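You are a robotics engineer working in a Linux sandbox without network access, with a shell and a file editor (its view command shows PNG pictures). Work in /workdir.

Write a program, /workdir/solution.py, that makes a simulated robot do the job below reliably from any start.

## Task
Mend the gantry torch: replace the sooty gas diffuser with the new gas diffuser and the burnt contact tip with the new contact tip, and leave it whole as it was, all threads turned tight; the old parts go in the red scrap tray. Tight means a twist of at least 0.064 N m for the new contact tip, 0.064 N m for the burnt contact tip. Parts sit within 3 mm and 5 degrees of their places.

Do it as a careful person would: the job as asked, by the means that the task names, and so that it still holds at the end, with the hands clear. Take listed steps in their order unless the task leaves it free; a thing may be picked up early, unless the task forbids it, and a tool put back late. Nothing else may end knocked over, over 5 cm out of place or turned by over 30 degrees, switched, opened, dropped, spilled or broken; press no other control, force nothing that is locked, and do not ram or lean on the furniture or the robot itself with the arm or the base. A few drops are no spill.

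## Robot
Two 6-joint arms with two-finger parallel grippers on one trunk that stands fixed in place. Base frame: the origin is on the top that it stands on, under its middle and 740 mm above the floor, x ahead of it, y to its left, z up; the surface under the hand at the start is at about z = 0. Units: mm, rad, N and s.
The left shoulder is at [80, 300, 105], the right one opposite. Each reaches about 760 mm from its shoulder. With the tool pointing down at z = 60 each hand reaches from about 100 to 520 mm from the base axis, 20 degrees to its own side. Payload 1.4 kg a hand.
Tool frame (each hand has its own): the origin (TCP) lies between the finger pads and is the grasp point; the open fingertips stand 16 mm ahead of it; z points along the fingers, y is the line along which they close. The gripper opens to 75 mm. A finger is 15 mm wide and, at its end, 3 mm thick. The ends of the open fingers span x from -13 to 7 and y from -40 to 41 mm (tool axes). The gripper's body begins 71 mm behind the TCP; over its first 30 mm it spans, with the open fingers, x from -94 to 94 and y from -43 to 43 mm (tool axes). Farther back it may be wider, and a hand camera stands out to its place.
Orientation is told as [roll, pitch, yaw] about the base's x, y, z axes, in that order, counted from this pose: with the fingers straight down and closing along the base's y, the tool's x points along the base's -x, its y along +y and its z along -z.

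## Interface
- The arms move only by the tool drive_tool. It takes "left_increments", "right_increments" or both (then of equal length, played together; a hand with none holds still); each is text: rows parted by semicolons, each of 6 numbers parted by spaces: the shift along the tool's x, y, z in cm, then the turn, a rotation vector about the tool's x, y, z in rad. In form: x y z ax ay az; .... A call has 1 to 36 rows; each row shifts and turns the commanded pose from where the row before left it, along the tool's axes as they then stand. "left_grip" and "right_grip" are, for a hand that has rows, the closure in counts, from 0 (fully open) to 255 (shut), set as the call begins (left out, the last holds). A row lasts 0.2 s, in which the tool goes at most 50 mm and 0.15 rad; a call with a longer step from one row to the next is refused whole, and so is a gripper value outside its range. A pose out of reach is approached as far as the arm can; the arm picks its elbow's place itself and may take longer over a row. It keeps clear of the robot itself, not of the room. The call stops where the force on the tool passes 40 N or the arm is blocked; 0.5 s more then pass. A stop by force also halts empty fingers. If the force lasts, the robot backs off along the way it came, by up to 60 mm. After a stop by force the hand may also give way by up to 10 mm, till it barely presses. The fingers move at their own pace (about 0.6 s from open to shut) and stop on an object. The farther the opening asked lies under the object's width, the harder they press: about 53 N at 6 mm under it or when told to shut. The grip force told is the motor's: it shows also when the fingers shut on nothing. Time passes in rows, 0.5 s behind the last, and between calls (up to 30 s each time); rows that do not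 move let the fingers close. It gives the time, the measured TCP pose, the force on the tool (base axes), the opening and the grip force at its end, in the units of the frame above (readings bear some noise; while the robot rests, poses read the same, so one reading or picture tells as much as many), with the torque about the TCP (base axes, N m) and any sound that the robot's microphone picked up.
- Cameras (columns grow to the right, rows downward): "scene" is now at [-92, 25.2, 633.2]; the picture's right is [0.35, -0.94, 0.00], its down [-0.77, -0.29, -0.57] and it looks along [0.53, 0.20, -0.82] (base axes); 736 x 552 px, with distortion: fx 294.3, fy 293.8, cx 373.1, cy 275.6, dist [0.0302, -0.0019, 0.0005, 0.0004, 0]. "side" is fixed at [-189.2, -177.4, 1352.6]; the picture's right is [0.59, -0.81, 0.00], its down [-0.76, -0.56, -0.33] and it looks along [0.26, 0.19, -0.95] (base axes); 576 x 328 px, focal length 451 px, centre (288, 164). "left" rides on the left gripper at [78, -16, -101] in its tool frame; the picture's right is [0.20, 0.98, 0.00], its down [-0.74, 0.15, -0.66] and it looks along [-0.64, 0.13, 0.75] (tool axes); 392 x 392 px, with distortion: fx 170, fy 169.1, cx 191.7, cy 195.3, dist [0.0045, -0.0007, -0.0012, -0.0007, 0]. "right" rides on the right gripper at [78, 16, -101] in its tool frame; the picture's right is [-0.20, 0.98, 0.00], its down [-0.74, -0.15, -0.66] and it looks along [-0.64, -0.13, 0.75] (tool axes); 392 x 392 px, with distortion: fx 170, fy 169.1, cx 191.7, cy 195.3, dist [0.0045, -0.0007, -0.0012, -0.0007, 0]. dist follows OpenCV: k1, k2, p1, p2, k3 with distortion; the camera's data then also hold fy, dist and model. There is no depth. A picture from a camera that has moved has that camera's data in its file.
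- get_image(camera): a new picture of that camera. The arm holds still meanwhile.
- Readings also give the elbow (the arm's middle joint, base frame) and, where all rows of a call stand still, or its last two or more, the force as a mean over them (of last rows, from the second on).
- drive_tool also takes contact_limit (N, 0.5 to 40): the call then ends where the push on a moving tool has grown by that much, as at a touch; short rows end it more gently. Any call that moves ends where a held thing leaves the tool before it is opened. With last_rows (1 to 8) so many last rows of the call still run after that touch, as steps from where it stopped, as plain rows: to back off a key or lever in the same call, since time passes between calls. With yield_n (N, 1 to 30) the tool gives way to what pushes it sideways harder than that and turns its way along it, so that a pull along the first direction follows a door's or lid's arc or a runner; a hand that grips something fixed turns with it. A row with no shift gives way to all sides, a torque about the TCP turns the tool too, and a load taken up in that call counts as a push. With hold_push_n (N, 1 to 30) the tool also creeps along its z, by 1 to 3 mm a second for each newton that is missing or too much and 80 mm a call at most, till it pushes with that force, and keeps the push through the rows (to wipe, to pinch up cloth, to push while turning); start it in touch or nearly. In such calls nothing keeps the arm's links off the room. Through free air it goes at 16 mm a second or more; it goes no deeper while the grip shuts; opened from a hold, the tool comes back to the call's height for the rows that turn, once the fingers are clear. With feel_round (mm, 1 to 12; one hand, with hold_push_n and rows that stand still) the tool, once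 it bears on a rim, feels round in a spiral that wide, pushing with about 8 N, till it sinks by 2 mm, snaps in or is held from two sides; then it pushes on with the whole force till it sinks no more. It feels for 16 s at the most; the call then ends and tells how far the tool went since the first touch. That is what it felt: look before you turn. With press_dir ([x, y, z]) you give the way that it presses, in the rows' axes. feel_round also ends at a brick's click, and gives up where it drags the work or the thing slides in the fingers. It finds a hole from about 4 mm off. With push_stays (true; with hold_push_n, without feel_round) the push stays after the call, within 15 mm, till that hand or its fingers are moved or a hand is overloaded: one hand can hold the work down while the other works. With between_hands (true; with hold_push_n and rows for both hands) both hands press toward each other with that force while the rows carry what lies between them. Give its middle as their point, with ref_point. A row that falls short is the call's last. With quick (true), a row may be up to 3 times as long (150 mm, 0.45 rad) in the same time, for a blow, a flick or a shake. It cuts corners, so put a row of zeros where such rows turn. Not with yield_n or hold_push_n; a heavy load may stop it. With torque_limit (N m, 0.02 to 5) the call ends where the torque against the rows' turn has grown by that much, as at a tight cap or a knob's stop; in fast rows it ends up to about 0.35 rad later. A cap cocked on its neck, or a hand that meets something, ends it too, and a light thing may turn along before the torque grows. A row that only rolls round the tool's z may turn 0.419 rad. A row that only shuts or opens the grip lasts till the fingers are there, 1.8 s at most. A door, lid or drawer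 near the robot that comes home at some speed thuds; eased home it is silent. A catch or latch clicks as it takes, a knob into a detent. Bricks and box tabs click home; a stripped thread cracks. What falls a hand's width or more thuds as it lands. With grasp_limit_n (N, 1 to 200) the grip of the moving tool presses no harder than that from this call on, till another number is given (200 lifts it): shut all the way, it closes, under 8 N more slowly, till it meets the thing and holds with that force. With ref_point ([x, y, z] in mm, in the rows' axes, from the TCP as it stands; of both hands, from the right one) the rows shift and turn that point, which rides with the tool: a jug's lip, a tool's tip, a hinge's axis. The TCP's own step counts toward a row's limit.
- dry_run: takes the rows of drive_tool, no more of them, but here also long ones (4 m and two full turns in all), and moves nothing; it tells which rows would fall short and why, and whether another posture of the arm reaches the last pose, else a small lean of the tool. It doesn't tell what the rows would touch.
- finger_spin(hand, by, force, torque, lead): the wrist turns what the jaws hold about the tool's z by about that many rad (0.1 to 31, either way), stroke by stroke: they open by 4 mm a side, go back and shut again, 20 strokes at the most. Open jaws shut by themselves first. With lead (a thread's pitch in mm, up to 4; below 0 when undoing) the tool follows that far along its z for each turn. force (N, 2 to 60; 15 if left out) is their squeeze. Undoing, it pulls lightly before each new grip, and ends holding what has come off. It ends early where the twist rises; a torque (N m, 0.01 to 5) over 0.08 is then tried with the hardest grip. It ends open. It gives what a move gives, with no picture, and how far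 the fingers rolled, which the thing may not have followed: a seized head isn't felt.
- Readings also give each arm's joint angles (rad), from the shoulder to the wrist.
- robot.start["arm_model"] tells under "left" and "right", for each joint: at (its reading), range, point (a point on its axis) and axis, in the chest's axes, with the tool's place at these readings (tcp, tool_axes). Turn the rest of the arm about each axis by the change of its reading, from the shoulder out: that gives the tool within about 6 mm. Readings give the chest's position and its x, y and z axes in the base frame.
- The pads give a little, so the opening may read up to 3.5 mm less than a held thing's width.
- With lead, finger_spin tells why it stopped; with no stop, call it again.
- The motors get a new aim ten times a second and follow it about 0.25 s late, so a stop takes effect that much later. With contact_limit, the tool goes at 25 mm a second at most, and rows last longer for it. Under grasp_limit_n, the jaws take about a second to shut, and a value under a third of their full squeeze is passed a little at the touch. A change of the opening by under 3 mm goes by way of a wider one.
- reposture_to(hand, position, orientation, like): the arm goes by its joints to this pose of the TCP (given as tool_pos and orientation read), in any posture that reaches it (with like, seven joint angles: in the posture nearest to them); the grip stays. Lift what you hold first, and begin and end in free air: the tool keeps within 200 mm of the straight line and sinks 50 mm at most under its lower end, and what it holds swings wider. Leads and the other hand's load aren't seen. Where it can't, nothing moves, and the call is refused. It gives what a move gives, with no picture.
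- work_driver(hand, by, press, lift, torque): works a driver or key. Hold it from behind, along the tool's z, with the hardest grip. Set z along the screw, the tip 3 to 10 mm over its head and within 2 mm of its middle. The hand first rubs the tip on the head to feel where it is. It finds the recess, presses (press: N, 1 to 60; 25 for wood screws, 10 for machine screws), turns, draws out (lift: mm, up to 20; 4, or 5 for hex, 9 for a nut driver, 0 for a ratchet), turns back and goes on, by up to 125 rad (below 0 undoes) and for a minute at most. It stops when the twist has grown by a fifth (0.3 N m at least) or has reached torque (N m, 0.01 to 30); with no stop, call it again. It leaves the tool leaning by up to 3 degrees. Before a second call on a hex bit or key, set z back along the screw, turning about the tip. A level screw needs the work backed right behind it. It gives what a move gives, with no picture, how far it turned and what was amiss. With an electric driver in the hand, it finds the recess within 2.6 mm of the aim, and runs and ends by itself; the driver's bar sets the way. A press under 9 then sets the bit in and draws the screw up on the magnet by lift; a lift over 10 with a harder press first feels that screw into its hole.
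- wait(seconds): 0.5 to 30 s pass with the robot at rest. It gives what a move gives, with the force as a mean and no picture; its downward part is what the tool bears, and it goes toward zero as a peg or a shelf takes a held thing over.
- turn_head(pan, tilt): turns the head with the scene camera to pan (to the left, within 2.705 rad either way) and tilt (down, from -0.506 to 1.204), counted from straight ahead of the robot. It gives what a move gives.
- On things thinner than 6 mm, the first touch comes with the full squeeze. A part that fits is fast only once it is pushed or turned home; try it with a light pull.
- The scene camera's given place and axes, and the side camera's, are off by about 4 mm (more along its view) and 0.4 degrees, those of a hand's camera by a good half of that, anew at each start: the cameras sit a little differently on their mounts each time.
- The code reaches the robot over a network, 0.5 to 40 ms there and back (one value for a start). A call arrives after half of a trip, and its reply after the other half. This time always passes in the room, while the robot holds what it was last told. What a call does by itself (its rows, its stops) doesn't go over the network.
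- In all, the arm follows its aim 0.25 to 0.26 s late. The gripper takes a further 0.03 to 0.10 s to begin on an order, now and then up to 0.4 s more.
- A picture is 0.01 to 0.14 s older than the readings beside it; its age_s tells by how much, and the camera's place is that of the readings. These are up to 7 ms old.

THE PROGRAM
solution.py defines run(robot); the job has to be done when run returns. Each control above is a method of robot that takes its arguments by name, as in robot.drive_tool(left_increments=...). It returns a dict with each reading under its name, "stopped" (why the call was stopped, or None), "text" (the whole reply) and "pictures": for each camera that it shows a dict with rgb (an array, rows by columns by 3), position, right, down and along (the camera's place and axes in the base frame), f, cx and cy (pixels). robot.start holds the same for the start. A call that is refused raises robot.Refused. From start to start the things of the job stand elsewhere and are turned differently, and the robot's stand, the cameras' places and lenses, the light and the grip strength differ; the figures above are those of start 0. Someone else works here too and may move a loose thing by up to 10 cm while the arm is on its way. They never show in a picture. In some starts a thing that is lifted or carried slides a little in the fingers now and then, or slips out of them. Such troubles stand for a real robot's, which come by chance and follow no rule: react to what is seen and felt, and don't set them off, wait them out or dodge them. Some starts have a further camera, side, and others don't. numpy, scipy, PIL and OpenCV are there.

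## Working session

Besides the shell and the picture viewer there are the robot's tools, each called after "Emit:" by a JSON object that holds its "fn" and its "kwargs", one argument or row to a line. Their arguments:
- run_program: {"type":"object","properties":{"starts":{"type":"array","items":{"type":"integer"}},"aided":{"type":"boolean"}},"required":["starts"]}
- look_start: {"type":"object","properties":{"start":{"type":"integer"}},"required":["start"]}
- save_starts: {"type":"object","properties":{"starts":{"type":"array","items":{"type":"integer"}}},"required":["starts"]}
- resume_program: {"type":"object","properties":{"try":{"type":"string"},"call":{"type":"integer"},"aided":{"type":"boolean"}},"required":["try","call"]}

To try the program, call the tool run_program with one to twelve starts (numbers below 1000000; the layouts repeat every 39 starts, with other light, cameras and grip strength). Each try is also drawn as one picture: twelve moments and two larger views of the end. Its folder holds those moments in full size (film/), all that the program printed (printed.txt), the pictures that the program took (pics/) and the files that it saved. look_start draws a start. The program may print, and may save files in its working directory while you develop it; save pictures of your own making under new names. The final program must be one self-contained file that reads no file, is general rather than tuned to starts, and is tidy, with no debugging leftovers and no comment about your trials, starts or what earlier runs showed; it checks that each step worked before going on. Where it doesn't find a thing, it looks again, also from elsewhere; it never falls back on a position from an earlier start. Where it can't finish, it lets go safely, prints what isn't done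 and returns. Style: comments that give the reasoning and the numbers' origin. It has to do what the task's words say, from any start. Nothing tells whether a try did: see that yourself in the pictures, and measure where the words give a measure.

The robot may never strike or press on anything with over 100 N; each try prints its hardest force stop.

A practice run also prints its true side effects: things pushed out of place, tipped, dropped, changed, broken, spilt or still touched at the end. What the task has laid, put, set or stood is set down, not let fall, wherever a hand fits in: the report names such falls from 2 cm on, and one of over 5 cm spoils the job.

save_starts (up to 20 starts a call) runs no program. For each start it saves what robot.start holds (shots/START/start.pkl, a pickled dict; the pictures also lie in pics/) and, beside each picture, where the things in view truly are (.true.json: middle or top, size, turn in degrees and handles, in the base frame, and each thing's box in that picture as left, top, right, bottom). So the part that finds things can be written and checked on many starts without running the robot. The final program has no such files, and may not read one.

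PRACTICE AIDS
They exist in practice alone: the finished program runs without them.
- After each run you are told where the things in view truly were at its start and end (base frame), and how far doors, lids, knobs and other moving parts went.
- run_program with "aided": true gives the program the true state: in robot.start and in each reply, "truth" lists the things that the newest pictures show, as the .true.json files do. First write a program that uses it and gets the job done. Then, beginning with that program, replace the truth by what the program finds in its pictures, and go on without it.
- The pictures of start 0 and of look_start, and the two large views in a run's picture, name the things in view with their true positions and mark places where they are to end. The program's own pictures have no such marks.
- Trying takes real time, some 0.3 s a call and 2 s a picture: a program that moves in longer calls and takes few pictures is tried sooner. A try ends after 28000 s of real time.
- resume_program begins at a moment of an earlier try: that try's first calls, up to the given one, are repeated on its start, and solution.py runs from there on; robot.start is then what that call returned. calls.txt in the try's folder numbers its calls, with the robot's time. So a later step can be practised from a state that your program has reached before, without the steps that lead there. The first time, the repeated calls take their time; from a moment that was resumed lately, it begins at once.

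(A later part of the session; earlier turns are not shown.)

Emit:
{"fn": "run_program", "kwargs": {
  "starts": [1,2,5,12,33,38],
  "aided": true
}}

```text
start 1: the program ran to its end; ended at 1123 s after 487 calls; force stops 0; side effects: none; picture: runs/026_start1/film.png
truly, at the start (base frame, mm): new gas diffuser middle [172.0, -250.0, 10.0], turned -123.0 degrees; new contact tip middle [305.0, -321.0, 6.0], turned -100.0 degrees; long copper nozzle middle [230.0, -90.0, 103.0], turned -90.0 degrees; scrap top [220.0, 210.0, 4.0], turned -90.0 degrees; leaflet middle [454.0, -131.0, 133.0], turned -100.0 degrees; red scrap tray middle [220.0, 210.0, 16.0], turned -90.0 degrees
truly, at the end (base frame, mm): new gas diffuser middle [230.0, -90.0, 89.0], turned -47.0 degrees; new contact tip middle [230.0, -90.0, 117.0], turned 134.0 degrees; long copper nozzle middle [231.0, -89.0, 103.0], turned -90.0 degrees; sooty gas diffuser middle [220.0, 242.0, 14.0], turned -106.0 degrees; burnt contact tip middle [223.0, 180.0, 27.0], turned -105.0 degrees; scrap top [220.0, 210.0, 4.0], turned -90.0 degrees; red scrap tray middle [220.0, 210.0, 16.0], turned -90.0 degrees; leaflet middle [455.0, -130.0, 133.0], turned -100.0 degrees
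The torch is mended.
calls 487 pics 48 time 1123.5 cpu 98

start 2: the program ran to its end; ended at 668 s after 263 calls; force stops 0; side effects: none; picture: runs/026_start2/film.png
truly, at the start (base frame, mm): new gas diffuser middle [110.0, -150.0, 10.0], turned 92.0 degrees; new contact tip middle [316.0, -35.0, 31.0], turned 5.0 degrees; long copper nozzle middle [280.0, -40.0, 103.0], turned -90.0 degrees; scrap top [270.0, 260.0, 4.0], turned -90.0 degrees; red scrap tray middle [270.0, 260.0, 16.0], turned -90.0 degrees; leaflet middle [491.0, 82.0, 133.0], turned -96.0 degrees
truly, at the end (base frame, mm): new gas diffuser middle [280.0, -40.0, 89.0], turned 137.0 degrees; new contact tip middle [316.0, -35.0, 31.0], turned 5.0 degrees; long copper nozzle middle [168.0, -6.0, 38.0], turned -90.0 degrees; sooty gas diffuser middle [274.0, 292.0, 14.0], turned -29.0 degrees; burnt contact tip middle [272.0, 232.0, 27.0], turned 25.0 degrees; scrap top [273.0, 259.0, 4.0], turned -90.0 degrees; red scrap tray middle [273.0, 259.0, 16.0], turned -90.0 degrees; leaflet middle [491.0, 82.0, 133.0], turned -96.0 degrees
Trouble in the step 'screw the new contact tip in tight': no hand gets at the new contact tip
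Trouble in the step 'screw the new contact tip in tight': no hand gets at the new contact tip
Trouble in the step 'screw the new contact tip in tight': no hand gets at the new contact tip
Trouble in the step 'screw the new contact tip in tight': no hand gets at the new contact tip
Trouble in the step 'screw the new contact tip in tight': no hand gets at the new contact tip
Trouble in the step 'screw the new contact tip in tight': no hand gets at the new contact tip
Not done: screw the new contact tip in tight; put the nozzle back on; take the hands clear
calls 263 pics 36 time 667.9 cpu 135

start 5: the program ran to its end; ended at 1170 s after 542 calls; force stops 0; side effects: none; picture: runs/026_start5/film.png
truly, at the start (base frame, mm): new gas diffuser middle [109.0, -81.0, 10.0], turned 78.0 degrees; new contact tip middle [139.0, -212.0, 23.0], turned 144.0 degrees; long copper nozzle middle [180.0, -140.0, 103.0], turned -90.0 degrees; scrap top [170.0, 160.0, 4.0], turned -90.0 degrees; leaflet middle [417.0, -142.0, 133.0], turned -88.0 degrees; red scrap tray middle [170.0, 160.0, 16.0], turned -90.0 degrees
truly, at the end (base frame, mm): new gas diffuser middle [180.0, -140.0, 89.0], turned 46.0 degrees; new contact tip middle [180.0, -140.0, 117.0], turned -156.0 degrees; long copper nozzle middle [180.0, -140.0, 103.0], turned -90.0 degrees; sooty gas diffuser middle [171.0, 190.0, 14.0], turned -18.0 degrees; burnt contact tip middle [169.0, 128.0, 27.0], turned -105.0 degrees; scrap top [170.0, 160.0, 4.0], turned -90.0 degrees; red scrap tray middle [170.0, 160.0, 16.0], turned -90.0 degrees; leaflet middle [417.0, -142.0, 133.0], turned -88.0 degrees
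The torch is mended.
calls 542 pics 47 time 1169.7 cpu 72

start 12: the program ran to its end; ended at 1110 s after 499 calls; force stops 0; side effects: none; picture: runs/026_start12/film.png
truly, at the start (base frame, mm): new gas diffuser middle [91.0, -148.0, 10.0], turned 175.0 degrees; new contact tip middle [176.0, -408.0, 23.0], turned 4.0 degrees; long copper nozzle middle [230.0, -140.0, 103.0], turned -90.0 degrees; scrap top [220.0, 160.0, 4.0], turned -90.0 degrees; leaflet middle [459.0, -160.0, 133.0], turned -85.0 degrees; red scrap tray middle [220.0, 160.0, 16.0], turned -90.0 degrees
truly, at the end (base frame, mm): new gas diffuser middle [230.0, -140.0, 89.0], turned 69.0 degrees; long copper nozzle middle [230.0, -140.0, 103.0], turned -90.0 degrees; sooty gas diffuser middle [223.0, 191.0, 14.0], turned -91.0 degrees; burnt contact tip middle [219.0, 127.0, 27.0], turned -105.0 degrees; scrap top [220.0, 160.0, 4.0], turned -90.0 degrees; red scrap tray middle [220.0, 160.0, 16.0], turned -90.0 degrees; leaflet middle [459.0, -160.0, 133.0], turned -85.0 degrees
The torch is mended.
calls 499 pics 54 time 1109.9 cpu 73

start 33: the program ran to its end; ended at 1443 s after 657 calls; force stops 0; side effects: none; picture: runs/026_start33/film.png
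truly, at the start (base frame, mm): new gas diffuser middle [118.0, -148.0, 10.0], turned -20.0 degrees; new contact tip middle [31.0, -119.0, 23.0], turned -138.0 degrees; long copper nozzle middle [180.0, -40.0, 103.0], turned -90.0 degrees; burnt contact tip middle [180.0, -40.0, 117.0], turned -90.0 degrees; scrap top [170.0, 260.0, 4.0], turned -90.0 degrees; leaflet middle [377.0, 46.0, 133.0], turned -90.0 degrees; red scrap tray middle [170.0, 260.0, 16.0], turned -90.0 degrees
truly, at the end (base frame, mm): new gas diffuser middle [180.0, -40.0, 89.0], turned 10.0 degrees; new contact tip middle [180.0, -40.0, 117.0], turned -152.0 degrees; long copper nozzle middle [180.0, -39.0, 103.0], turned -90.0 degrees; sooty gas diffuser middle [169.0, 263.0, 14.0], turned 15.0 degrees; burnt contact tip middle [191.0, 228.0, 10.0], turned -127.0 degrees; scrap top [170.0, 261.0, 4.0], turned -90.0 degrees; red scrap tray middle [170.0, 261.0, 16.0], turned -90.0 degrees; leaflet middle [376.0, 46.0, 133.0], turned -90.0 degrees
Trouble in the step 'fit the new gas diffuser': the new gas diffuser does not go on
Trouble in the step 'screw the new contact tip in tight': the left hand does not get to its place
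The torch is mended.
calls 657 pics 57 time 1442.6 cpu 97

start 38: the program ran to its end; ended at 1176 s after 523 calls; force stops 0; side effects: none; picture: runs/026_start38/film.png
truly, at the start (base frame, mm): new gas diffuser middle [64.0, 69.0, 10.0], turned -158.0 degrees; new contact tip middle [108.0, 24.0, 23.0], turned 23.0 degrees; long copper nozzle middle [230.0, 60.0, 103.0], turned -90.0 degrees; burnt contact tip middle [230.0, 60.0, 117.0], turned -90.0 degrees; scrap top [220.0, 360.0, 4.0], turned -90.0 degrees; leaflet middle [438.0, 231.0, 133.0], turned -78.0 degrees; red scrap tray middle [220.0, 360.0, 16.0], turned -90.0 degrees
truly, at the end (base frame, mm): new gas diffuser middle [230.0, 60.0, 89.0], turned -84.0 degrees; new contact tip middle [230.0, 60.0, 117.0], turned 93.0 degrees; long copper nozzle middle [231.0, 59.0, 103.0], turned -88.0 degrees; sooty gas diffuser middle [223.0, 334.0, 14.0], turned 24.0 degrees; burnt contact tip middle [220.0, 384.0, 27.0], turned 91.0 degrees; scrap top [220.0, 360.0, 4.0], turned -90.0 degrees; red scrap tray middle [220.0, 360.0, 16.0], turned -90.0 degrees; leaflet middle [438.0, 231.0, 133.0], turned -78.0 degrees
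The torch is mended.
calls 523 pics 46 time 1175.8 cpu 86
```

```bash
cd /workdir/dev; ./lg 26 2 prepare 300 | grep "new contact\|TROU\|dry\|oor\|====" | uniq | head -30; echo; ./lg 26 33 fit_diffuser 130 | grep -v "sees\|survey" | uniq | cut -c1-140
```

```text
 0 0 prepare ========
 8 14 sees new contact tip NO (true [36. 5. 31.])
 31 78 search new contact tip
 34 85 sees new contact tip NO (true [36. 5. 31.])
 37 94 sees new contact tip [62.2 21.9 5.5] lying-140 fit0.77 err [ 26.2 16.9 -25.5]
 39 101 take_nozzle_off ========
 40 101 sees new contact tip NO (true [36. 5. 31.])
 66 158 sees new contact tip NO (true [36. 5. 31.])
 66 158 scrap ======== burnt contact tip
 67 158 sees new contact tip NO (true [36. 5. 31.])
 192 454 scrap ======== sooty gas diffuser
 195 458 sees new contact tip NO (true [36. 5. 31.])
 218 506 fit_diffuser ========
 221 510 sees new contact tip NO (true [36. 5. 31.])
 249 560 fit_tip ========
 252 567 sees new contact tip NO (true [36. 5. 31.])
 252 567 TROUBLE no hand gets at the new contact tip
 252 567 recover ========
 253 579 fit_tip ========
 254 579 sees new contact tip NO (true [36. 5. 31.])
 254 579 TROUBLE no hand gets at the new contact tip
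 254 579 recover ========
 255 597 fit_tip ========
 256 597 sees new contact tip NO (true [36. 5. 31.])
 256 597 TROUBLE no hand gets at the new contact tip
 256 597 recover ========
 257 614 fit_tip ========
 258 614 sees new contact tip NO (true [36. 5. 31.])
 258 614 TROUBLE no hand gets at the new contact tip
 258 614 recover ========

 200 485 fit_diffuser ========
 207 506 approach new gas diffuser cost11 op38 arc0 l [ -62.2 -107.1 97.8] h-89 l0.29 o38.1
 208 506 sight_torch #23 True l [ -62.4 -107.1 98.7] h-89 l0.29 o38.1 sd0.3
 210 510 sight_torch #24 True l [ -61.8 -104.2 49.1] h-90 l0.29 o38.1 sd0.3
 217 522 shut_on l [ -60.6 -104.3 21.1] h-90 l0.29 o19.0 F[-0.2 3.7 -0.4]
 218 525 lift l [ -58.8 -104.5 91.2] h-90 l0.27 o19.0
 221 528 sight_torch #25 True l [ -0.9 4.7 148.1] h-74 l0.28 o19.0 sd0.3 load err [-0.1 -0.4 0. ]
 221 528 measure_load [-0.8 0.1 -0.8 0. 7.4 -0. ] 35 -> err [ 0.1 -0.8 -0.8]
 221 528 bring l [ -0.9 4.7 148.1] h-74 l0.28 o19.0 goal [ 0. 0. 79.]
 223 530 sight_torch #26 True l [ -0.1 5.2 125.8] h-74 l0.41 o18.8 sd0.3 load err [ 0.4 -0.7 1.4]
 233 547 foot_height [-0.6 0.2 96.9] F[0.4 0.2 1.6]
 234 549 foot_height [-0.3 0.2 95.2] F[-0.1 0.2 10.2]
 240 560 foot_height [ 0.3 0.6 96. ] F[-0.8 -0.8 0.3]
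 241 562 foot_height [-0.1 -0.2 95.2] F[-0.4 0.8 6.9]
 244 568 foot_height [ 0.6 -1.8 104. ] F[ 1.2 -0.8 7.6]
 254 583 settle [0.9 0.8 1.6] [-0.5 0.3 0.9] [-1. 0.3 1. ] [-0.4 0.4 -0. ] [-0.6 0.3 0.4] [-0. 0.5 0.4] [ 1.1 0.9 -0.1] [-0.8 0.4 -0. ] [-0.
 255 586 foot_height [ 0.1 0.3 96.4] F[ 0.2 -1.1 0.9]
 256 588 foot_height [-0.9 -0.4 95.2] F[1.2 0. 7.4]
 259 594 foot_height [-0.2 -0.1 95.7] F[ 1.3 -1.3 2.2]
 260 596 foot_height [-0.7 -0.3 95. ] F[ 0.9 -1.4 9.7]
 267 608 foot_height [ 1.5 -3.7 104.2] F[-0.3 0.9 4.9]
 273 618 foot_height [-0.4 -0.1 97. ] F[0.2 0.5 0.2]
 274 621 foot_height [-0.7 -0.3 95.3] F[-0.9 0.6 7.7]
 279 630 foot_height [ 3.1 0.6 103.9] F[-1.1 3.2 3.3]
 285 640 foot_height [-0.9 -0.1 95.8] F[-0.1 0.1 0.8]
 286 642 foot_height [-1. -0.3 95. ] F[0. 0. 7.5]
 289 648 foot_height [ 3.2 -1.5 104.1] F[ 0. -1.8 5.5]
 295 658 foot_height [-0.4 0. 96.3] F[ 0.3 -1.4 1.9]
 296 661 foot_height [-0.4 -0.3 95.1] F[0.6 0.7 8.2]
 303 673 foot_height [ -1.9 -1.8 104.4] F[ 1.5 -0.8 8.7]
 309 683 foot_height [ 1.4 1.3 102.9] F[ 0. -1.7 6.3]
 312 688 foot_height [ 1.8 -6.3 104.4] F[ 0.7 -0.6 5.6]
 316 696 foot_height [ -1.6 5.1 101.2] F[ 0.7 -1.6 5.2]
 317 697 TROUBLE the new gas diffuser does not go on
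 317 697 recover ========
 326 723 sight_torch #27 False l [ -12. -110.2 96.1] h-75 l0.41 o18.8 sd0.9 load err [-0.6 -1.1 2.8]
 326 723 measure_load [-0.2 0.1 -3.5 0. 0. 0. ] 35 -> err [-0.5 -0.9 -0.7]
 326 723 bring l [ -12. -110.2 96.1] h-75 l0.41 o18.8 goal [ -7.5 -115.1 0. ]
 328 728 let_go l [ -8.7 -111. 25.8] h-75 l0.42 o18.8 foot [ -7.1 -116. 1. ] F[-0.4 1.1 1.7]
 334 745 fit_diffuser ========
 339 764 approach new gas diffuser cost12 op38 arc0 l [ -8.9 -118.6 100.2] h-75 l0.30 o37.9
 340 764 sight_torch #29 False l [ -8.9 -118.6 100.2] h-75 l0.30 o37.9 sd0.9
 342 767 sight_torch #30 True l [ -4.1 -117. 48.4] h-74 l0.28 o37.9 sd0.3
 346 775 shut_on l [ -6.1 -114.7 20.1] h-74 l0.28 o19.1 F[-1.7 3.7 -0.7]
 347 778 lift l [ -5.8 -114.1 91.8] h-74 l0.28 o19.1
 350 781 sight_torch #31 True l [ -3.5 2.5 142.2] h-59 l0.27 o19.1 sd0.2 load err [ 0.4 -0.9 0.1]
 350 781 measure_load [ 0.2 0. -0.9 0. 0. 0. ] 27 -> err [ 0.5 -1. -0.8]
 350 781 bring l [ -3.5 2.5 142.2] h-59 l0.27 o19.1 goal [ 0. 0. 79.]
 352 783 sight_torch #32 True l [ -3. 4.2 123.1] h-60 l0.27 o19.1 sd0.2 load err [ 0. -1.2 -0.9]
 363 800 settle [ 0.4 -0.4 -0.2] [ 0.5 -0.4 -0.2] [ 1. -0.2 -0.2] [ 1.2 0.1 -0.1] [ 0.3 -0.7 -0.1] [-0.1 1.6 -0.3] [-0.7 1.3 -0.3] [ 0.2 0.6
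 364 803 foot_height [ 0.6 -0.8 92.3] F[ 0. 1.1 -0.8]
 365 805 foot_height [-0.7 -1.2 78.1] F[ 1. -0.4 2.1]
 365 805 let_go l [-2.8 2.5 99.1] h-59 l0.29 o19.1 foot [-0.7 -1.2 78.1] F[ 1. -0.4 2.1]
 369 810 sight_torch #33 True l [ -2.6 4.2 152.6] h-59 l0.29 o33.1 sd0.2
 369 810 check_on_torch 0.66
 369 810 fit_tip ========
 377 840 approach new contact tip cost10 op29 arc0 l [-150.7 -78.1 102.6] h-134 l0.29 o29.0
 378 840 sight_torch #35 False l [-150.7 -78.1 102.6] h-134 l0.29 o29.0 sd1.0
 380 843 sight_torch #36 False l [-146.7 -77.7 69.8] h-135 l0.28 o29.0 sd1.0
 386 855 shut_on l [-146.3 -75.9 27.3] h-135 l0.28 o10.4 F[-0.9 1.2 -0.4]
 387 857 lift l [-146.4 -76.1 92.5] h-135 l0.26 o10.4
 390 862 sight_torch #37 True l [ -4.5 2.4 164.3] h-60 l0.26 o10.4 sd0.2 load err [ 0.2 -0.6 8.4]
 390 862 measure_load [-0.7 -0.3 -3.4 -0. 0. -0. ] 14 -> err [ 0.2 -0.6 8.4]
 390 862 bring l [ -4.5 2.4 164.3] h-60 l0.26 o10.4 goal [ 0. 0. 94.]
 392 864 sight_torch #38 True l [ -5.7 6.1 137.2] h-60 l0.27 o10.4 sd0.2 load err [ 0. -0.9 8.4]
 400 877 TROUBLE the left hand does not get to its place
 400 877 settle [ 4. -3.2 -3.9] [ 3.2 -3.4 -4. ] [ 3.9 -3.1 -4.1] [ 4.2 -2.8 -3.7] [ 3.4 -2.8 -4.1] [ 5.2 -2.2 -4.4] [ 3.5 -2.1 -4.3] [ 3.7 
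 400 877 recover ========
 409 904 sight_torch #39 False l [-107.2 -71.6 89.5] h-119 l0.28 o10.4 sd0.9 load err [ 0.1 -0.6 8.7]
 409 904 measure_load [-1. -0.2 -5.5 0. -0. 0. ] 25 -> err [0.4 0.3 3.2]
 409 904 bring l [-107.2 -71.6 89.5] h-119 l0.28 o10.4 goal [-107.6 -65.1 0. ]
 411 908 let_go l [-105.4 -65.5 36.1] h-119 l0.29 o10.4 foot [-106.7 -68. 3.4] F[0.7 0.6 6.2]
 417 925 fit_tip ========
 420 930 dry: right hand would fall short: row 35 (row 35: the arm would meet the robot's body; short by 8.0 mm and 0.0 rad; another posture
 421 930 dry: right hand would fall short: row 35 (row 35: the arm would meet the robot's body; short by 4.0 mm and 0.0 rad; another posture
```

```bash
cd /workdir; ls; ls dev; wc -l dev/k_*.py; cat solution.py; cat dev/wrap.py
```

```text
dev
mont.py
pics
runs
shots
solution.py
start0
tab.py
L6.pkl
L6b.pkl
L7.pkl
__pycache__
ba0.py
ba1.py
ba2.py
ba2g.py
ba3.py
base.py
cam.py
crop.py
e.py
ed.py
fing.py
fit0.py
k_arm.py
k_cell.py
k_find.py
k_geom.py
k_job.py
k_room.py
k_steps.py
k_test.py
k_vis.py
kin0.py
lg
play.py
plot.py
sheet.py
show.py
sol_wrap.py
t1.py
t10.py
t11.py
t12.py
t2.py
t3.py
t4.py
t5.py
t6.py
t7.py
t8.py
t9.py
v.py
vis.py
wrap.py
x1.py
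   255 dev/k_arm.py
   274 dev/k_cell.py
   301 dev/k_find.py
   155 dev/k_geom.py
   262 dev/k_job.py
   168 dev/k_room.py
   344 dev/k_steps.py
    43 dev/k_test.py
   292 dev/k_vis.py
  2094 total
import sys
sys.path.insert(0,'/workdir/dev')
from wrap import run
# development only: logs what the job does, records the hand pictures with believed poses
import os
os.environ['OMP_NUM_THREADS']='1'
from k_steps import *
import k_arm,k_cell,k_job,k_steps,pickle,time,traceback
np.set_printoptions(precision=1,suppress=True,linewidth=200)
cv2.setNumThreads(1)
LOG=None;REC=[];J=[None];TRUTH={};NCALL=[0];NOW=[0.]
NAMES={'nozzle':'long copper nozzle','scrap tray':'red scrap tray'}
def log(*a):
    print('%4d %4.0f'%(NCALL[0],NOW[0]),*a,file=LOG,flush=True)
class Spy:
    def __init__(s,r):s._r=r;s.start=r.start;s.Refused=r.Refused
    def __getattr__(s,n):
        f=getattr(s._r,n)
        def g(**k):
            try:r=f(**k)
            except s.Refused as e:log('REFUSED',n,e);raise
            finally:NCALL[0]+=1
            if 'time' in r:NOW[0]=r['time']
            if n=='get_image' and r.get('truth'):
                TRUTH.clear();TRUTH.update({t['name']:t for t in r['truth'] if 'centre' in t})
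            h=[l for l in r.get('text','').split('\n') if 'heard' in l]
            if h or r.get('stopped'):log('   !!',n,h,r.get('stopped'))
            if n=='drive_tool' and 'out of reach' in r['text']:log('   oor:',r['text'][r['text'].index('out of reach'):][40:170].replace('\n',' '))
            if n=='dry_run' and 'fall short' in r['text']:log('   dry:',r['text'][:150].replace('\n',' '))
            return r
        return g
def where(a):
    h=a.hand;return '%s %s h%d l%.2f o%.1f'%(a.name[0],h[:3,3],np.degrees(heading_of(h)),np.arccos(-h[2,2]),a.opening)
def tw(name):
    t=TRUTH.get(NAMES.get(name,name));j=J[0]
    if not t or j.base is None:return None
    N=getattr(j,'N',None)
    return np.array(t['centre'])-N if N is not None else carry(j.base,t['centre'])
def hook(cls,name,after=None,before=None):
    f=getattr(cls,name)
    def g(self,*a,**k):
        if before:log(name,before(self,*a,**k))
        r=f(self,*a,**k)
        if after:
            m=after(self,r,*a,**k)
            if m is not None:log(name,m)
        return r
    setattr(cls,name,g)
def rec(j,arm,view,tag):
    REC.append(dict(tag=tag,n=NCALL[0],h=arm and arm.name,rgb=view.rgb.astype(np.uint8),focal=view.focal,centre=view.centre,dist=view.dist,frame=view.frame.copy(),
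      hand=arm and arm.hand,opening=arm and arm.opening,link=arm and arm.link.copy(),load=arm and arm.load and arm.load.name,held=arm and arm.held,
      things={t.name:t.frame for t in j.things},truth={k:(tw(k),v['yaw'],v['tilt']) for k,v in TRUTH.items()}))
def st(j,r,arm,view):
    rec(j,arm,view,'look');S=arm.camera_slopes();d=np.sqrt(np.trace((S@arm.doubt@S.T)[:3,:3]))
    m='#%d %s %s sd%.1f'%(len(REC)-1,r,where(arm),d)
    if arm.load and tw(arm.load.name) is not None:m+=' load err %s'%(carry(arm.hand@arm.held,arm.load.middle)-tw(arm.load.name))
    return m
hook(Cell,'sight_torch',st)
def se(j,r,view,thing,arm=None):
    t=tw(thing.name)
    if not r:return '%s NO (true %s)'%(thing.name,t)
    return '%s %s %s fit%.2f err %s'%(thing.name,thing.centre,'up' if thing.frame[2,2]>.7 else 'lying%d'%np.degrees(np.arctan2(thing.frame[1,2],thing.frame[0,2])),thing.fit,t is not None and thing.centre-t)
hook(Cell,'sees',se)
hook(Cell,'survey',lambda j,r,*a:rec(j,None,j.overview,'survey') or '#%d'%(len(REC)-1))
hook(Cell,'search',before=lambda j,t,*a:t.name)
hook(Handler,'approach',lambda j,r,p,pl:'%s cost%d op%d arc%d %s'%(p.name,r.cost,r.opening,len(r.arc),where(r.arm)))
hook(Handler,'shut_on',lambda j,r,a,p,*k:where(a)+' F%s'%np.array(a.reply[a.name+'_ft_force']))
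hook(Handler,'lift',lambda j,r,a,p,*k,**kw:where(a))
def ml(j,r,a,v):
    t=tw(a.load.name);return '%s %d -> err %s'%(j.fitted[0]*[1,1,1,57,57,57],j.fitted[1],t is not None and carry(a.hand@a.held,a.load.middle)-t)
hook(Handler,'measure_load',ml)
hook(Handler,'bring',lambda j,r,a,*k,**kw:'%s goal %s'%(where(a),r[0][:3,3]))
hook(Handler,'let_go',before=lambda j,a,p,away:where(a)+' foot %s F%s'%((a.hand@a.held)[:3,3] if a.load else '',np.array(a.reply[a.name+'_ft_force'])))
hook(Job,'holds_fast',lambda j,r,a:'%s rose %.1f %s'%(r,j.rose,where(a)))
hook(Job,'swing_back',before=lambda j,p,arc:where(p.arm)+' tw %s'%getattr(j,'twists',''))
hook(Job,'foot_height',lambda j,r,a:'%s F%s'%((a.hand@a.held)[:3,3],np.array(a.reply[a.name+'_ft_force'])))
hook(Job,'check_on_torch',lambda j,r,*a:'%.2f'%j.share)
hook(Job,'check_scrapped',lambda j,r,*a:'%.2f'%j.share)
hook(Job,'tighten',lambda j,r,*a:'%s friction %.2f'%(j.twists,j.friction))
hook(Job,'fit_nozzle',lambda j,r,*a:'%s %d'%(j.fitted[0]*[1,1,1,57,57,57],j.fitted[1]))
_settle=Arm.settle
def settle(a,hand,within=.6,point=(0,0,0),**k):
    M=[];f=a.follow
    def g(*x,**y):M.append(carry(hand,point)-carry(a.hand,point));f(*x,**y)
    a.follow=g
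    try:_settle(a,hand,within,point,**k)
    finally:
        del a.follow
        if len(M)>6:log('settle',*M,carry(hand,point)-carry(a.hand,point))
Arm.settle=settle
for n in 'prepare take_nozzle_off fit_diffuser fit_tip fit_nozzle recover'.split():hook(Job,n,before=lambda j:'========')
hook(Job,'scrap',before=lambda j,p:'======== '+p.name)
_init=Trouble.__init__
def ti(s,*a):_init(s,*a);log('TROUBLE',*a)
Trouble.__init__=ti
def run(robot):
    global LOG
    LOG=open('log.txt','w');t0=time.process_time()
    j=J[0]=Job(Spy(robot))
    for t in robot.start.get('truth') or []:
        if t['name']=='long copper nozzle':j.N=np.array(t['centre'])*FLAT
    try:j.run()
    except Exception:traceback.print_exc(file=LOG);print('CRASH',traceback.format_exc()[-600:])
    finally:
        pickle.dump(REC,open('rec.pkl','wb'));print('calls',NCALL[0],'pics',len(REC),'time',NOW[0],'cpu %d'%(time.process_time()-t0))
```

```bash
cd /workdir/dev; cat k_geom.py k_vis.py
```

```text
import copy
from collections import namedtuple
from itertools import product

import cv2
import numpy as np
from scipy.linalg import block_diag
from scipy.ndimage import map_coordinates
from scipy.spatial.transform import Rotation

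# ---------------------------------------------------------------------------
# Geometry. Poses are 4x4 matrices, lengths mm, angles rad.
# ---------------------------------------------------------------------------

AHEAD, LEFTWARD, UP = np.eye(3)
FLAT = np.array([1.0, 1.0, 0.0])


def norm(v):
    return np.linalg.norm(v, axis=-1)


def unit(v):
    return v / (norm(v)[..., None] + 1e-12)


def dot(a, b):
    return np.sum(a * b, axis=-1)


def turn(vector):
    """The rotation matrix of a rotation vector."""
    return cv2.Rodrigues(np.asarray(vector, float))[0]


def turn_of(matrix):
    return Rotation.from_matrix(matrix).as_rotvec()


def pose(place=(0, 0, 0), rotation=np.eye(3)):
    result = np.eye(4)
    result[:3, :3], result[:3, 3] = rotation, place
    return result


def inverse(frame):
    return pose(-frame[:3, 3] @ frame[:3, :3], frame[:3, :3].T)


def carry(frame, points):
    """Points given in a frame, as seen from outside it."""
    return np.asarray(points, float) @ frame[:3, :3].T + frame[:3, 3]


def nudge(step):
    """The pose of a step of six numbers: a shift and a rotation vector."""
    return pose(step[:3], turn(step[3:]))


def step_of(frame):
    return np.r_[frame[:3, 3], turn_of(frame[:3, :3])]


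def raised(frame, height):
    return pose(UP * height) @ frame


def spun(frame, centre, angle):
    """A frame turned about the vertical through a point."""
    return pose(centre) @ pose(rotation=turn(UP * angle)) @ pose(-np.asarray(centre)) @ frame


def along(place, axis):
    """The pose of a round part from its foot and its axis."""
    swing = np.cross(UP, axis)
    swing = unit(swing) if norm(swing) > 1e-6 else AHEAD
    return pose(place, turn(swing * np.arccos(np.clip(axis[2], -1, 1))))


def blend(start, end, share):
    step = step_of(inverse(start) @ end)
    return start @ nudge(step * share)


def wrapped(angle, period=2 * np.pi):
    return (angle + period / 2) % period - period / 2


FINGERS_DOWN = np.diag([-1.0, 1.0, -1.0])


def hand_at(place, heading, lean):
    """A tool pose with level jaws whose fingers lean from straight down toward a heading."""
    return pose(place, turn(UP * heading) @ turn(-LEFTWARD * lean) @ FINGERS_DOWN)


def heading_of(hand):
    return np.arctan2(-hand[0, 1], hand[1, 1])


# ---------------------------------------------------------------------------
# The arms' kinematics; lengths from the robot's arm_model. Joints: base yaw,
# shoulder, elbow, wrist pitch, wrist side swing, roll.
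# ---------------------------------------------------------------------------

SIDE = {"left": 1, "right": -1}
UPPER_ARM, FOREARM, FOREARM_BEND = 264.0, np.hypot(245, 60), np.arctan2(60, 245)
WRIST_LINK = 74.0
WRIST_TO_TCP = np.array([-44, 0, -166.3])
LINKS = [(0, 0, 0), (20, 0, 0), (0, 0, UPPER_ARM), (245, 0, 60), (0, 0, -WRIST_LINK), (0, 0, 0)]
JOINT_AXES = [UP, LEFTWARD, LEFTWARD, LEFTWARD, AHEAD, UP]
JOINT_ZERO = np.array([0, 0, np.pi / 2, np.pi / 2, 0, 0])


def forward(angles):
    """Tool pose, and a point and the axis of each joint, from the arm's shoulder."""
    place, rotation, points, axes = np.zeros(3), np.eye(3), [], []
    for link, axis, angle in zip(LINKS, JOINT_AXES, angles - JOINT_ZERO):
        place = place + rotation @ link
        points.append(place)
        axes.append(rotation @ axis)
        rotation = rotation @ turn(axis * angle)
    tool = pose(place + rotation @ WRIST_TO_TCP, rotation @ FINGERS_DOWN)
    return tool, np.array(points), np.array(axes)


def backward(tool):
    """The elbow-up joint angles of a tool pose; None where it is too far."""
    flange = tool[:3, :3] @ FINGERS_DOWN
    wrist = tool[:3, 3] - flange @ WRIST_TO_TCP
    yaw = np.arctan2(wrist[1], wrist[0])
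    local = turn(-UP * yaw) @ flange
    pitch = np.arctan2(local[0, 2], local[2, 2])
    out = np.hypot(wrist[0], wrist[1]) - LINKS[1][0] + WRIST_LINK * np.sin(pitch)
    high = wrist[2] + WRIST_LINK * np.cos(pitch)
    cosine = (out**2 + high**2 - UPPER_ARM**2 - FOREARM**2) / (2 * UPPER_ARM * FOREARM)
    if abs(cosine) > 1:
        return None
    bend = np.arccos(cosine)
    shoulder = np.arctan2(out, high) - np.arctan2(FOREARM * np.sin(bend), UPPER_ARM + FOREARM * cosine)
    elbow = bend + FOREARM_BEND
    return np.array([yaw, shoulder, elbow, pitch + np.pi - shoulder - elbow,
                     -np.arcsin(local[1, 2]), np.arctan2(local[1, 0], local[1, 1])])


def weight_torques(angles):
    """Roughly what the arm's weight puts on each joint (N m). Only its course matters:
    how far it bends each joint is measured."""
    tool, points, axes = forward(angles)
    centres = [(points[1] + points[2]) / 2, (points[2] + points[3]) / 2,
               (points[3] + points[4]) / 2, points[4], points[4] + 70 * tool[:3, 2]]
    masses = np.array([1.5, 1.0, 0.45, 0.4, 0.7])
    borne = masses * (np.arange(6)[:, None] <= np.arange(1, 6))
    moments = borne @ centres - borne.sum(1)[:, None] * points
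    return dot(np.cross(moments, -9.81e-3 * UP), axes)
from k_geom import *

# ---------------------------------------------------------------------------
# Pictures, and fitting a known outline to their edges
# ---------------------------------------------------------------------------


def given_pose(picture):
    """The camera's pose as the robot tells it; its rounded axes are made square again."""
    u, _, v = np.linalg.svd(np.array([picture["right"], picture["down"], picture["along"]], float).T)
    return pose(picture["position"], u @ v)


class View:
    """A picture with its lens and the best known pose of its camera."""

    def __init__(self, picture, frame):
        self.rgb = picture["rgb"].astype(np.float32)
        self.focal = np.array([picture["f"], picture.get("fy", picture["f"])], float)
        self.centre = np.array([picture["cx"], picture["cy"]]) - 0.5  # to pixel middles
        self.dist = np.array(picture.get("dist", np.zeros(5)), float)
        self.frame = frame

    @property
    def eye(self):
        return self.frame[:3, 3]

    def project(self, points, thing=np.eye(4)):
        """Pixels of points that are given in the frame `thing`."""
        local = carry(inverse(self.frame) @ thing, points)
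        depth = np.maximum(local[..., 2], 1.0)
        x, y = np.clip(local[..., 0] / depth, -3, 3), np.clip(local[..., 1] / depth, -3, 3)
        k1, k2, p1, p2, k3 = self.dist
        r2 = x * x + y * y
        gain = 1 + k1 * r2 + k2 * r2**2 + k3 * r2**3
        return self.centre + self.focal * np.stack(
            [x * gain + 2 * p1 * x * y + p2 * (r2 + 2 * x * x),
             y * gain + p1 * (r2 + 2 * y * y) + 2 * p2 * x * y], -1)

    def ray(self, pixels):
        pixels = np.asarray(pixels, float)
        lens = np.array([[self.focal[0], 0, self.centre[0]], [0, self.focal[1], self.centre[1]], [0, 0, 1]])
        flat = cv2.undistortPoints(pixels.reshape(-1, 1, 2), lens, self.dist).reshape(pixels.shape)
        return np.concatenate([flat, np.ones(pixels.shape[:-1] + (1,))], -1) @ self.frame[:3, :3].T

    def on_level(self, pixels, height):
        ray = self.ray(pixels)
        return self.eye + ray * ((height - self.eye[2]) / ray[..., 2])[..., None]

    def inside(self, pixels, border=3):
        return ((pixels > border) & (pixels < np.array(self.rgb.shape[1::-1]) - 1 - border)).all(-1)

    def colour(self, pixels):
        where = [pixels[..., 1], pixels[..., 0]]
        return np.stack([map_coordinates(self.rgb[..., i], where, order=1, mode="nearest")
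                         for i in range(3)], -1)

    def edges(self, outline, thing, reach, weights=None):
        """Searches across an outline, `reach` pixels each way, for the colour step.

        An outline is points, its tangents there and the outward directions. With weights,
        only a rise of that colour mix toward the outside counts. Gives the edges' pixels,
        their normals, their strength and the colours within and without.
        """
        points, tangents, outward = outline
        pixels = self.project(points, thing)
        normals = unit((self.project(points + 0.1 * tangents, thing) - pixels)[:, ::-1] * [1, -1])
        normals *= np.sign(dot(normals, self.project(points + 0.1 * outward, thing) - pixels))[:, None]
        offsets = np.arange(-reach - 1, reach + 1.01, 0.25)
        colours = self.colour(pixels[:, None] + offsets[:, None] * normals[:, None])
        steps, offsets = colours[:, 8:] - colours[:, :-8], offsets[4:-4]
        steps = norm(steps) if weights is None else steps @ weights
        best = np.argmax(steps * np.exp(-0.5 * (offsets / reach) ** 2), 1)
        strength = steps[np.arange(len(points)), best]
        crest = np.maximum(steps - strength[:, None] / 2, 0) * (abs(offsets - offsets[best, None]) < 1.6)
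        shift = crest @ offsets / (crest.sum(1) + 1e-9)
        found = pixels + shift[:, None] * normals
        strength = strength * (self.inside(found) & (abs(shift) < reach - 0.3))
        return found, normals, strength, self.colour(found - 2 * normals), self.colour(found + 2 * normals)


EDGE_NOISE = 0.4  # px; thrice an edge's own scatter, since neighbouring edges err alike


def match(view, find_edges, thing, doubt, reaches, step=np.zeros(6), blur=1e-3):
    """Fits the pose of a thing to the picture's edges, searching ever closer.

    `doubt` is the covariance of a step in the thing's own frame. find_edges(thing, reach)
    gives model points, their edge pixels and normals. All edges may lie some `blur` pixels
    too far out or in, lest a small thing's seeming size be taken for its distance. Returns
    the step, its covariance and the number of edges that agree with the result.
    """
    prior, state = np.linalg.inv(block_diag(doubt, blur**2)), np.r_[step, 0]
    for reach in reaches:
        points, found, normals = find_edges(thing @ nudge(state[:6]), reach)
        scale = max(EDGE_NOISE, (reach - 2) / 3)
        for _ in range(4):
            frame = thing @ nudge(state[:6])
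            pixels = view.project(points, frame)
            misses = dot(pixels - found, normals) + state[6]
            slopes = np.stack([dot(view.project(points + 0.01 * axis, frame) - pixels, normals) / 0.01
                               for axis in np.eye(3)], -1)
            slopes = np.c_[slopes @ turn(state[3:6]).T, np.cross(points, slopes), np.ones(len(points))]
            weighted = slopes.T / (1 + (misses / scale) ** 2) ** 1.5 / scale**2
            information = weighted @ slopes + prior
            state = state - np.linalg.solve(information, weighted @ misses + prior @ state)
    return state[:6], np.linalg.inv(information)[:6, :6], int(np.sum(abs(misses) < 0.7))


def joined(parts):
    return [np.concatenate(column) for column in zip(*parts)]


def chosen(columns, which):
    return [column[which] for column in columns]


def segment(start, end, count, outward):
    start, end = np.asarray(start, float), np.asarray(end, float)
    points = start + (np.arange(count)[:, None] + 0.5) / count * (end - start)
    return points, np.tile(unit(end - start), (count, 1)), np.tile(outward, (count, 1))


def circle(centre, radius, count=12):
    angles = np.arange(count) * 2 * np.pi / count
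    outward = np.c_[np.cos(angles), np.sin(angles), np.zeros(count)]
    return np.asarray(centre) + radius * outward, np.cross(UP, outward), outward


def silhouette(profile, eye, spacing=1.5):
    """The outline of a solid turned about z, from its (height, radius) profile."""
    profile = np.array([(profile[0][0], 0), *profile, (profile[-1][0], 0)], float)
    runs = np.diff(profile, axis=0)
    faces = unit(np.c_[-runs[:, 1], runs[:, 0]])
    bearing, parts = np.arctan2(eye[1], eye[0]), []
    for (z, r), (dz, dr), (nz, nr) in zip(profile, runs, faces):
        cosine = (nr * r + nz * (z - eye[2])) / (nr * np.hypot(*eye[:2]) + 1e-9)
        if dz > 0.4 and abs(cosine) < 1:
            for angle in bearing + np.arccos(cosine), bearing - np.arccos(cosine):
                out = np.array([np.cos(angle), np.sin(angle), 0])
                parts.append(segment(z * UP + r * out, (z + dz) * UP + (r + dr) * out,
                                     int(np.ceil(dz / spacing)), nr * out + nz * UP))
    for k in range(1, len(profile) - 1):
        if runs[k - 1, 0] * runs[k, 1] < runs[k - 1, 1] * runs[k, 0]:  # a convex rim
            z, r = profile[k]
            points, tangents, out = circle(z * UP, r, max(12, int(2 * np.pi * r / spacing)))
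            below, above = [nr * out + nz * UP for nz, nr in faces[k - 1:k + 1]]
            grazed = dot(below, eye - points) * dot(above, eye - points) < 0
            parts.append(chosen((points, tangents, below + above), grazed))
    points, tangents, outward = joined(parts)
    sight = unit(eye - points)
    return points, tangents, unit(outward - sight * dot(outward, sight)[:, None])


def in_turned(profile, points, margin=0.0):
    heights, radii = np.array(profile, float).T
    radius = np.interp(points[..., 2], heights, radii + margin, left=-1, right=-1)
    return np.hypot(points[..., 0], points[..., 1]) < radius


def hidden(points, eye, solid, start=3.0):
    """Whether the lines of sight to points pass through a solid."""
    lengths = norm(eye - points)[:, None]
    runs = np.minimum(np.arange(start, 220, 1.5), np.maximum(lengths - 30, start))
    return solid(points[:, None] + runs[..., None] * unit(eye - points)[:, None]).any(1)


# ---------------------------------------------------------------------------
# The fingers, as the hand cameras show them (tool frame)
# ---------------------------------------------------------------------------

FULL_OPENING = 75.0
# Corners of a finger's outline: x, distance out from the pad's face, z.
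FINGER_OUTLINE = np.array([(-37.3, 0.3, -26), (-21.3, 0.3, -3), (-5.5, 0, 14.8), (5, 0.2, 15.3),
                           (6.1, 2.4, 14.9), (6.1, 4.3, 5), (5.8, 6.2, -5), (6.6, 7.8, -15), (6, 12.9, -25)])
RED_RISE = np.array([1.0, 0, 0])


def in_hand(points, opening, margin=1.5):
    """Whether points lie in the fingers or the gripper's body."""
    x, y, z = np.moveaxis(points, -1, 0)
    out = abs(y) - opening / 2
    back = np.interp(z, [-55, -15, 15], [38, 8, 2.5])
    finger = ((z < 15.3 + margin) & (x < 6.5 + margin) & (x > -6 - 0.85 * (15 - z) - margin)
              & (out > -margin) & (out < back + margin))
    return finger | (z < -50) & (x < 0) & (abs(y) < 75)


def finger_edges(view, tool, reach):
    eye, parts = carry(inverse(tool), view.eye), []
    for side in 1, -1:
        corners = (FINGER_OUTLINE + LEFTWARD * FULL_OPENING / 2) * [1, side, 1]
        for start, end, count in zip(corners, corners[1:], (8, 8, 4, 2, 5, 5, 5, 5)):
            parts.append(segment(start, end, count, side * unit(np.cross(end - start, start - eye))))
    outline = joined(parts)
    found, normals, strength, _, _ = view.edges(outline, tool, reach, RED_RISE)
    return chosen((outline[0], found, normals), strength > 25)


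# ---------------------------------------------------------------------------
# The torch. The world frame has its origin on the table under the torch's
# upright axis; its x and y run along the edges of the blue plate. Sizes are
# measured in the hand cameras' pictures.
# ---------------------------------------------------------------------------

PLATE_CORNERS = np.array([(45, -40), (45, 170), (-45, 170), (-45, -40)], float)
PLATE_TOP = 8.0
WASHERS = ([(x, y, 9.95, 5.57) for x in (36, -36) for y in (-31, 161)]
           + [(x, 102.2, 44.1, 6.1) for x in (16, -16)])


def is_blue(colours):
    return colours[..., 2] > 1.25 * colours[..., 0] + 6


def in_torch(points, top):
    """Whether points lie in the upright stack, the level neck or its clamp."""
    x, y, z = np.moveaxis(points, -1, 0)
    return ((np.hypot(x, y) < 15) & (z > 14) & (z < top)
            | (np.hypot(x, z - 27) < np.where(y > 122, 17, 13)) & (y > 0) & (y < 165)
            | (abs(x) < 25) & (y > 79) & (y < 125) & (z < 42.5))


def plate_outline(eye):
    parts = []
    for start, end in zip(PLATE_CORNERS, np.roll(PLATE_CORNERS, -1, 0)):
        outward = np.cross(np.r_[unit(end - start), 0], UP)
        # On the near side the blue ends low on the flank, on the far side at the top edge.
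        height = 2.0 if (eye[:2] - start) @ outward[:2] > 0 else PLATE_TOP
        inset = 0.01 * (end - start)
        parts.append(segment([*start + inset, height], [*end - inset, height],
                             int(norm(end - start) / 4), outward))
    for *centre, radius in WASHERS:
        points, tangents, outward = circle(centre, radius)
        parts.append((points, tangents, -outward))
    return joined(parts)


def plate_edges(view, torch, reach, solid):
    eye = carry(inverse(torch), view.eye)
    outline = plate_outline(eye)
    found, normals, strength, within, without = view.edges(outline, torch, reach, RED_RISE)
    good = (is_blue(within) & (strength > 20) & (without[:, 0] > 0.8 * without[:, 2])
            & ~hidden(outline[0], eye, solid))
    return chosen((outline[0], found, normals), good)


def turned_edges(view, thing, reach, profile, solid, lowest=-1.0):
    """Edges along the silhouette of a round part, but for what `solid` (world frame) hides."""
    eye = carry(inverse(thing), view.eye)
    outline = silhouette(profile, eye)
    beside = outline[0] + 0.7 * outline[2]
    seen = ((outline[0][:, 2] > lowest) & ~hidden(beside, eye, lambda p: in_turned(profile, p), 0)
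            & ~hidden(carry(thing, beside), view.eye, solid, 0))
    if not seen.any():
        return np.zeros((0, 3)), np.zeros((0, 2)), np.zeros((0, 2))
    outline = chosen(outline, seen)
    found, normals, strength, _, _ = view.edges(outline, thing, reach)
    return chosen((outline[0], found, normals), strength > 18)


def blue_patch(view):
    """The pixels of the largest blue patch that could be the plate, or None.

    The leaflet's drawings of it are smaller, the bench's blue frame is off the table."""
    blue = (view.rgb[..., 2] > 1.4 * view.rgb[..., 0] + 10) & (view.rgb[..., 2] > 45)
    blue = cv2.morphologyEx(blue.astype(np.uint8), cv2.MORPH_OPEN, np.ones((2, 2)))
    count, labels, stats, middles = cv2.connectedComponentsWithStats(blue)
    for label in 1 + np.argsort(-stats[1:, cv2.CC_STAT_AREA])[:8]:
        place = view.on_level(middles[label], PLATE_TOP)
        if stats[label, cv2.CC_STAT_AREA] > 600 and view.ray(middles[label])[2] < 0 and norm(place - 65 * LEFTWARD) < 200:
            return np.argwhere(labels == label)[:, ::-1].astype(np.int32)
    return None


def rough_torch(view, doubt):
    """Where the torch seems to stand in a view that may be ten degrees off: the plate's
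    border is drawn to the convex hull of the blue patch."""
    patch = blue_patch(view)
    if patch is None:
        return None
    hull = copy.copy(view)
    hull.rgb = cv2.fillConvexPoly(np.full_like(view.rgb, 255), cv2.convexHull(patch), (0, 0, 0))
    border = chosen(plate_outline(view.eye), slice(-12 * len(WASHERS)))
    swing = np.cross(unit(np.array([0, 55, PLATE_TOP]) - view.eye), unit(view.ray(patch.mean(0))))
    start = step_of(pose(view.eye) @ pose(rotation=turn(swing)) @ pose(-view.eye))

    def edges(torch, reach):
        found, normals, strength, _, _ = hull.edges(border, torch, reach, RED_RISE)
        return chosen((border[0], found, normals), strength > 50)

    return match(view, edges, np.eye(4), doubt, (40, 25, 15, 8), start)[0]
```

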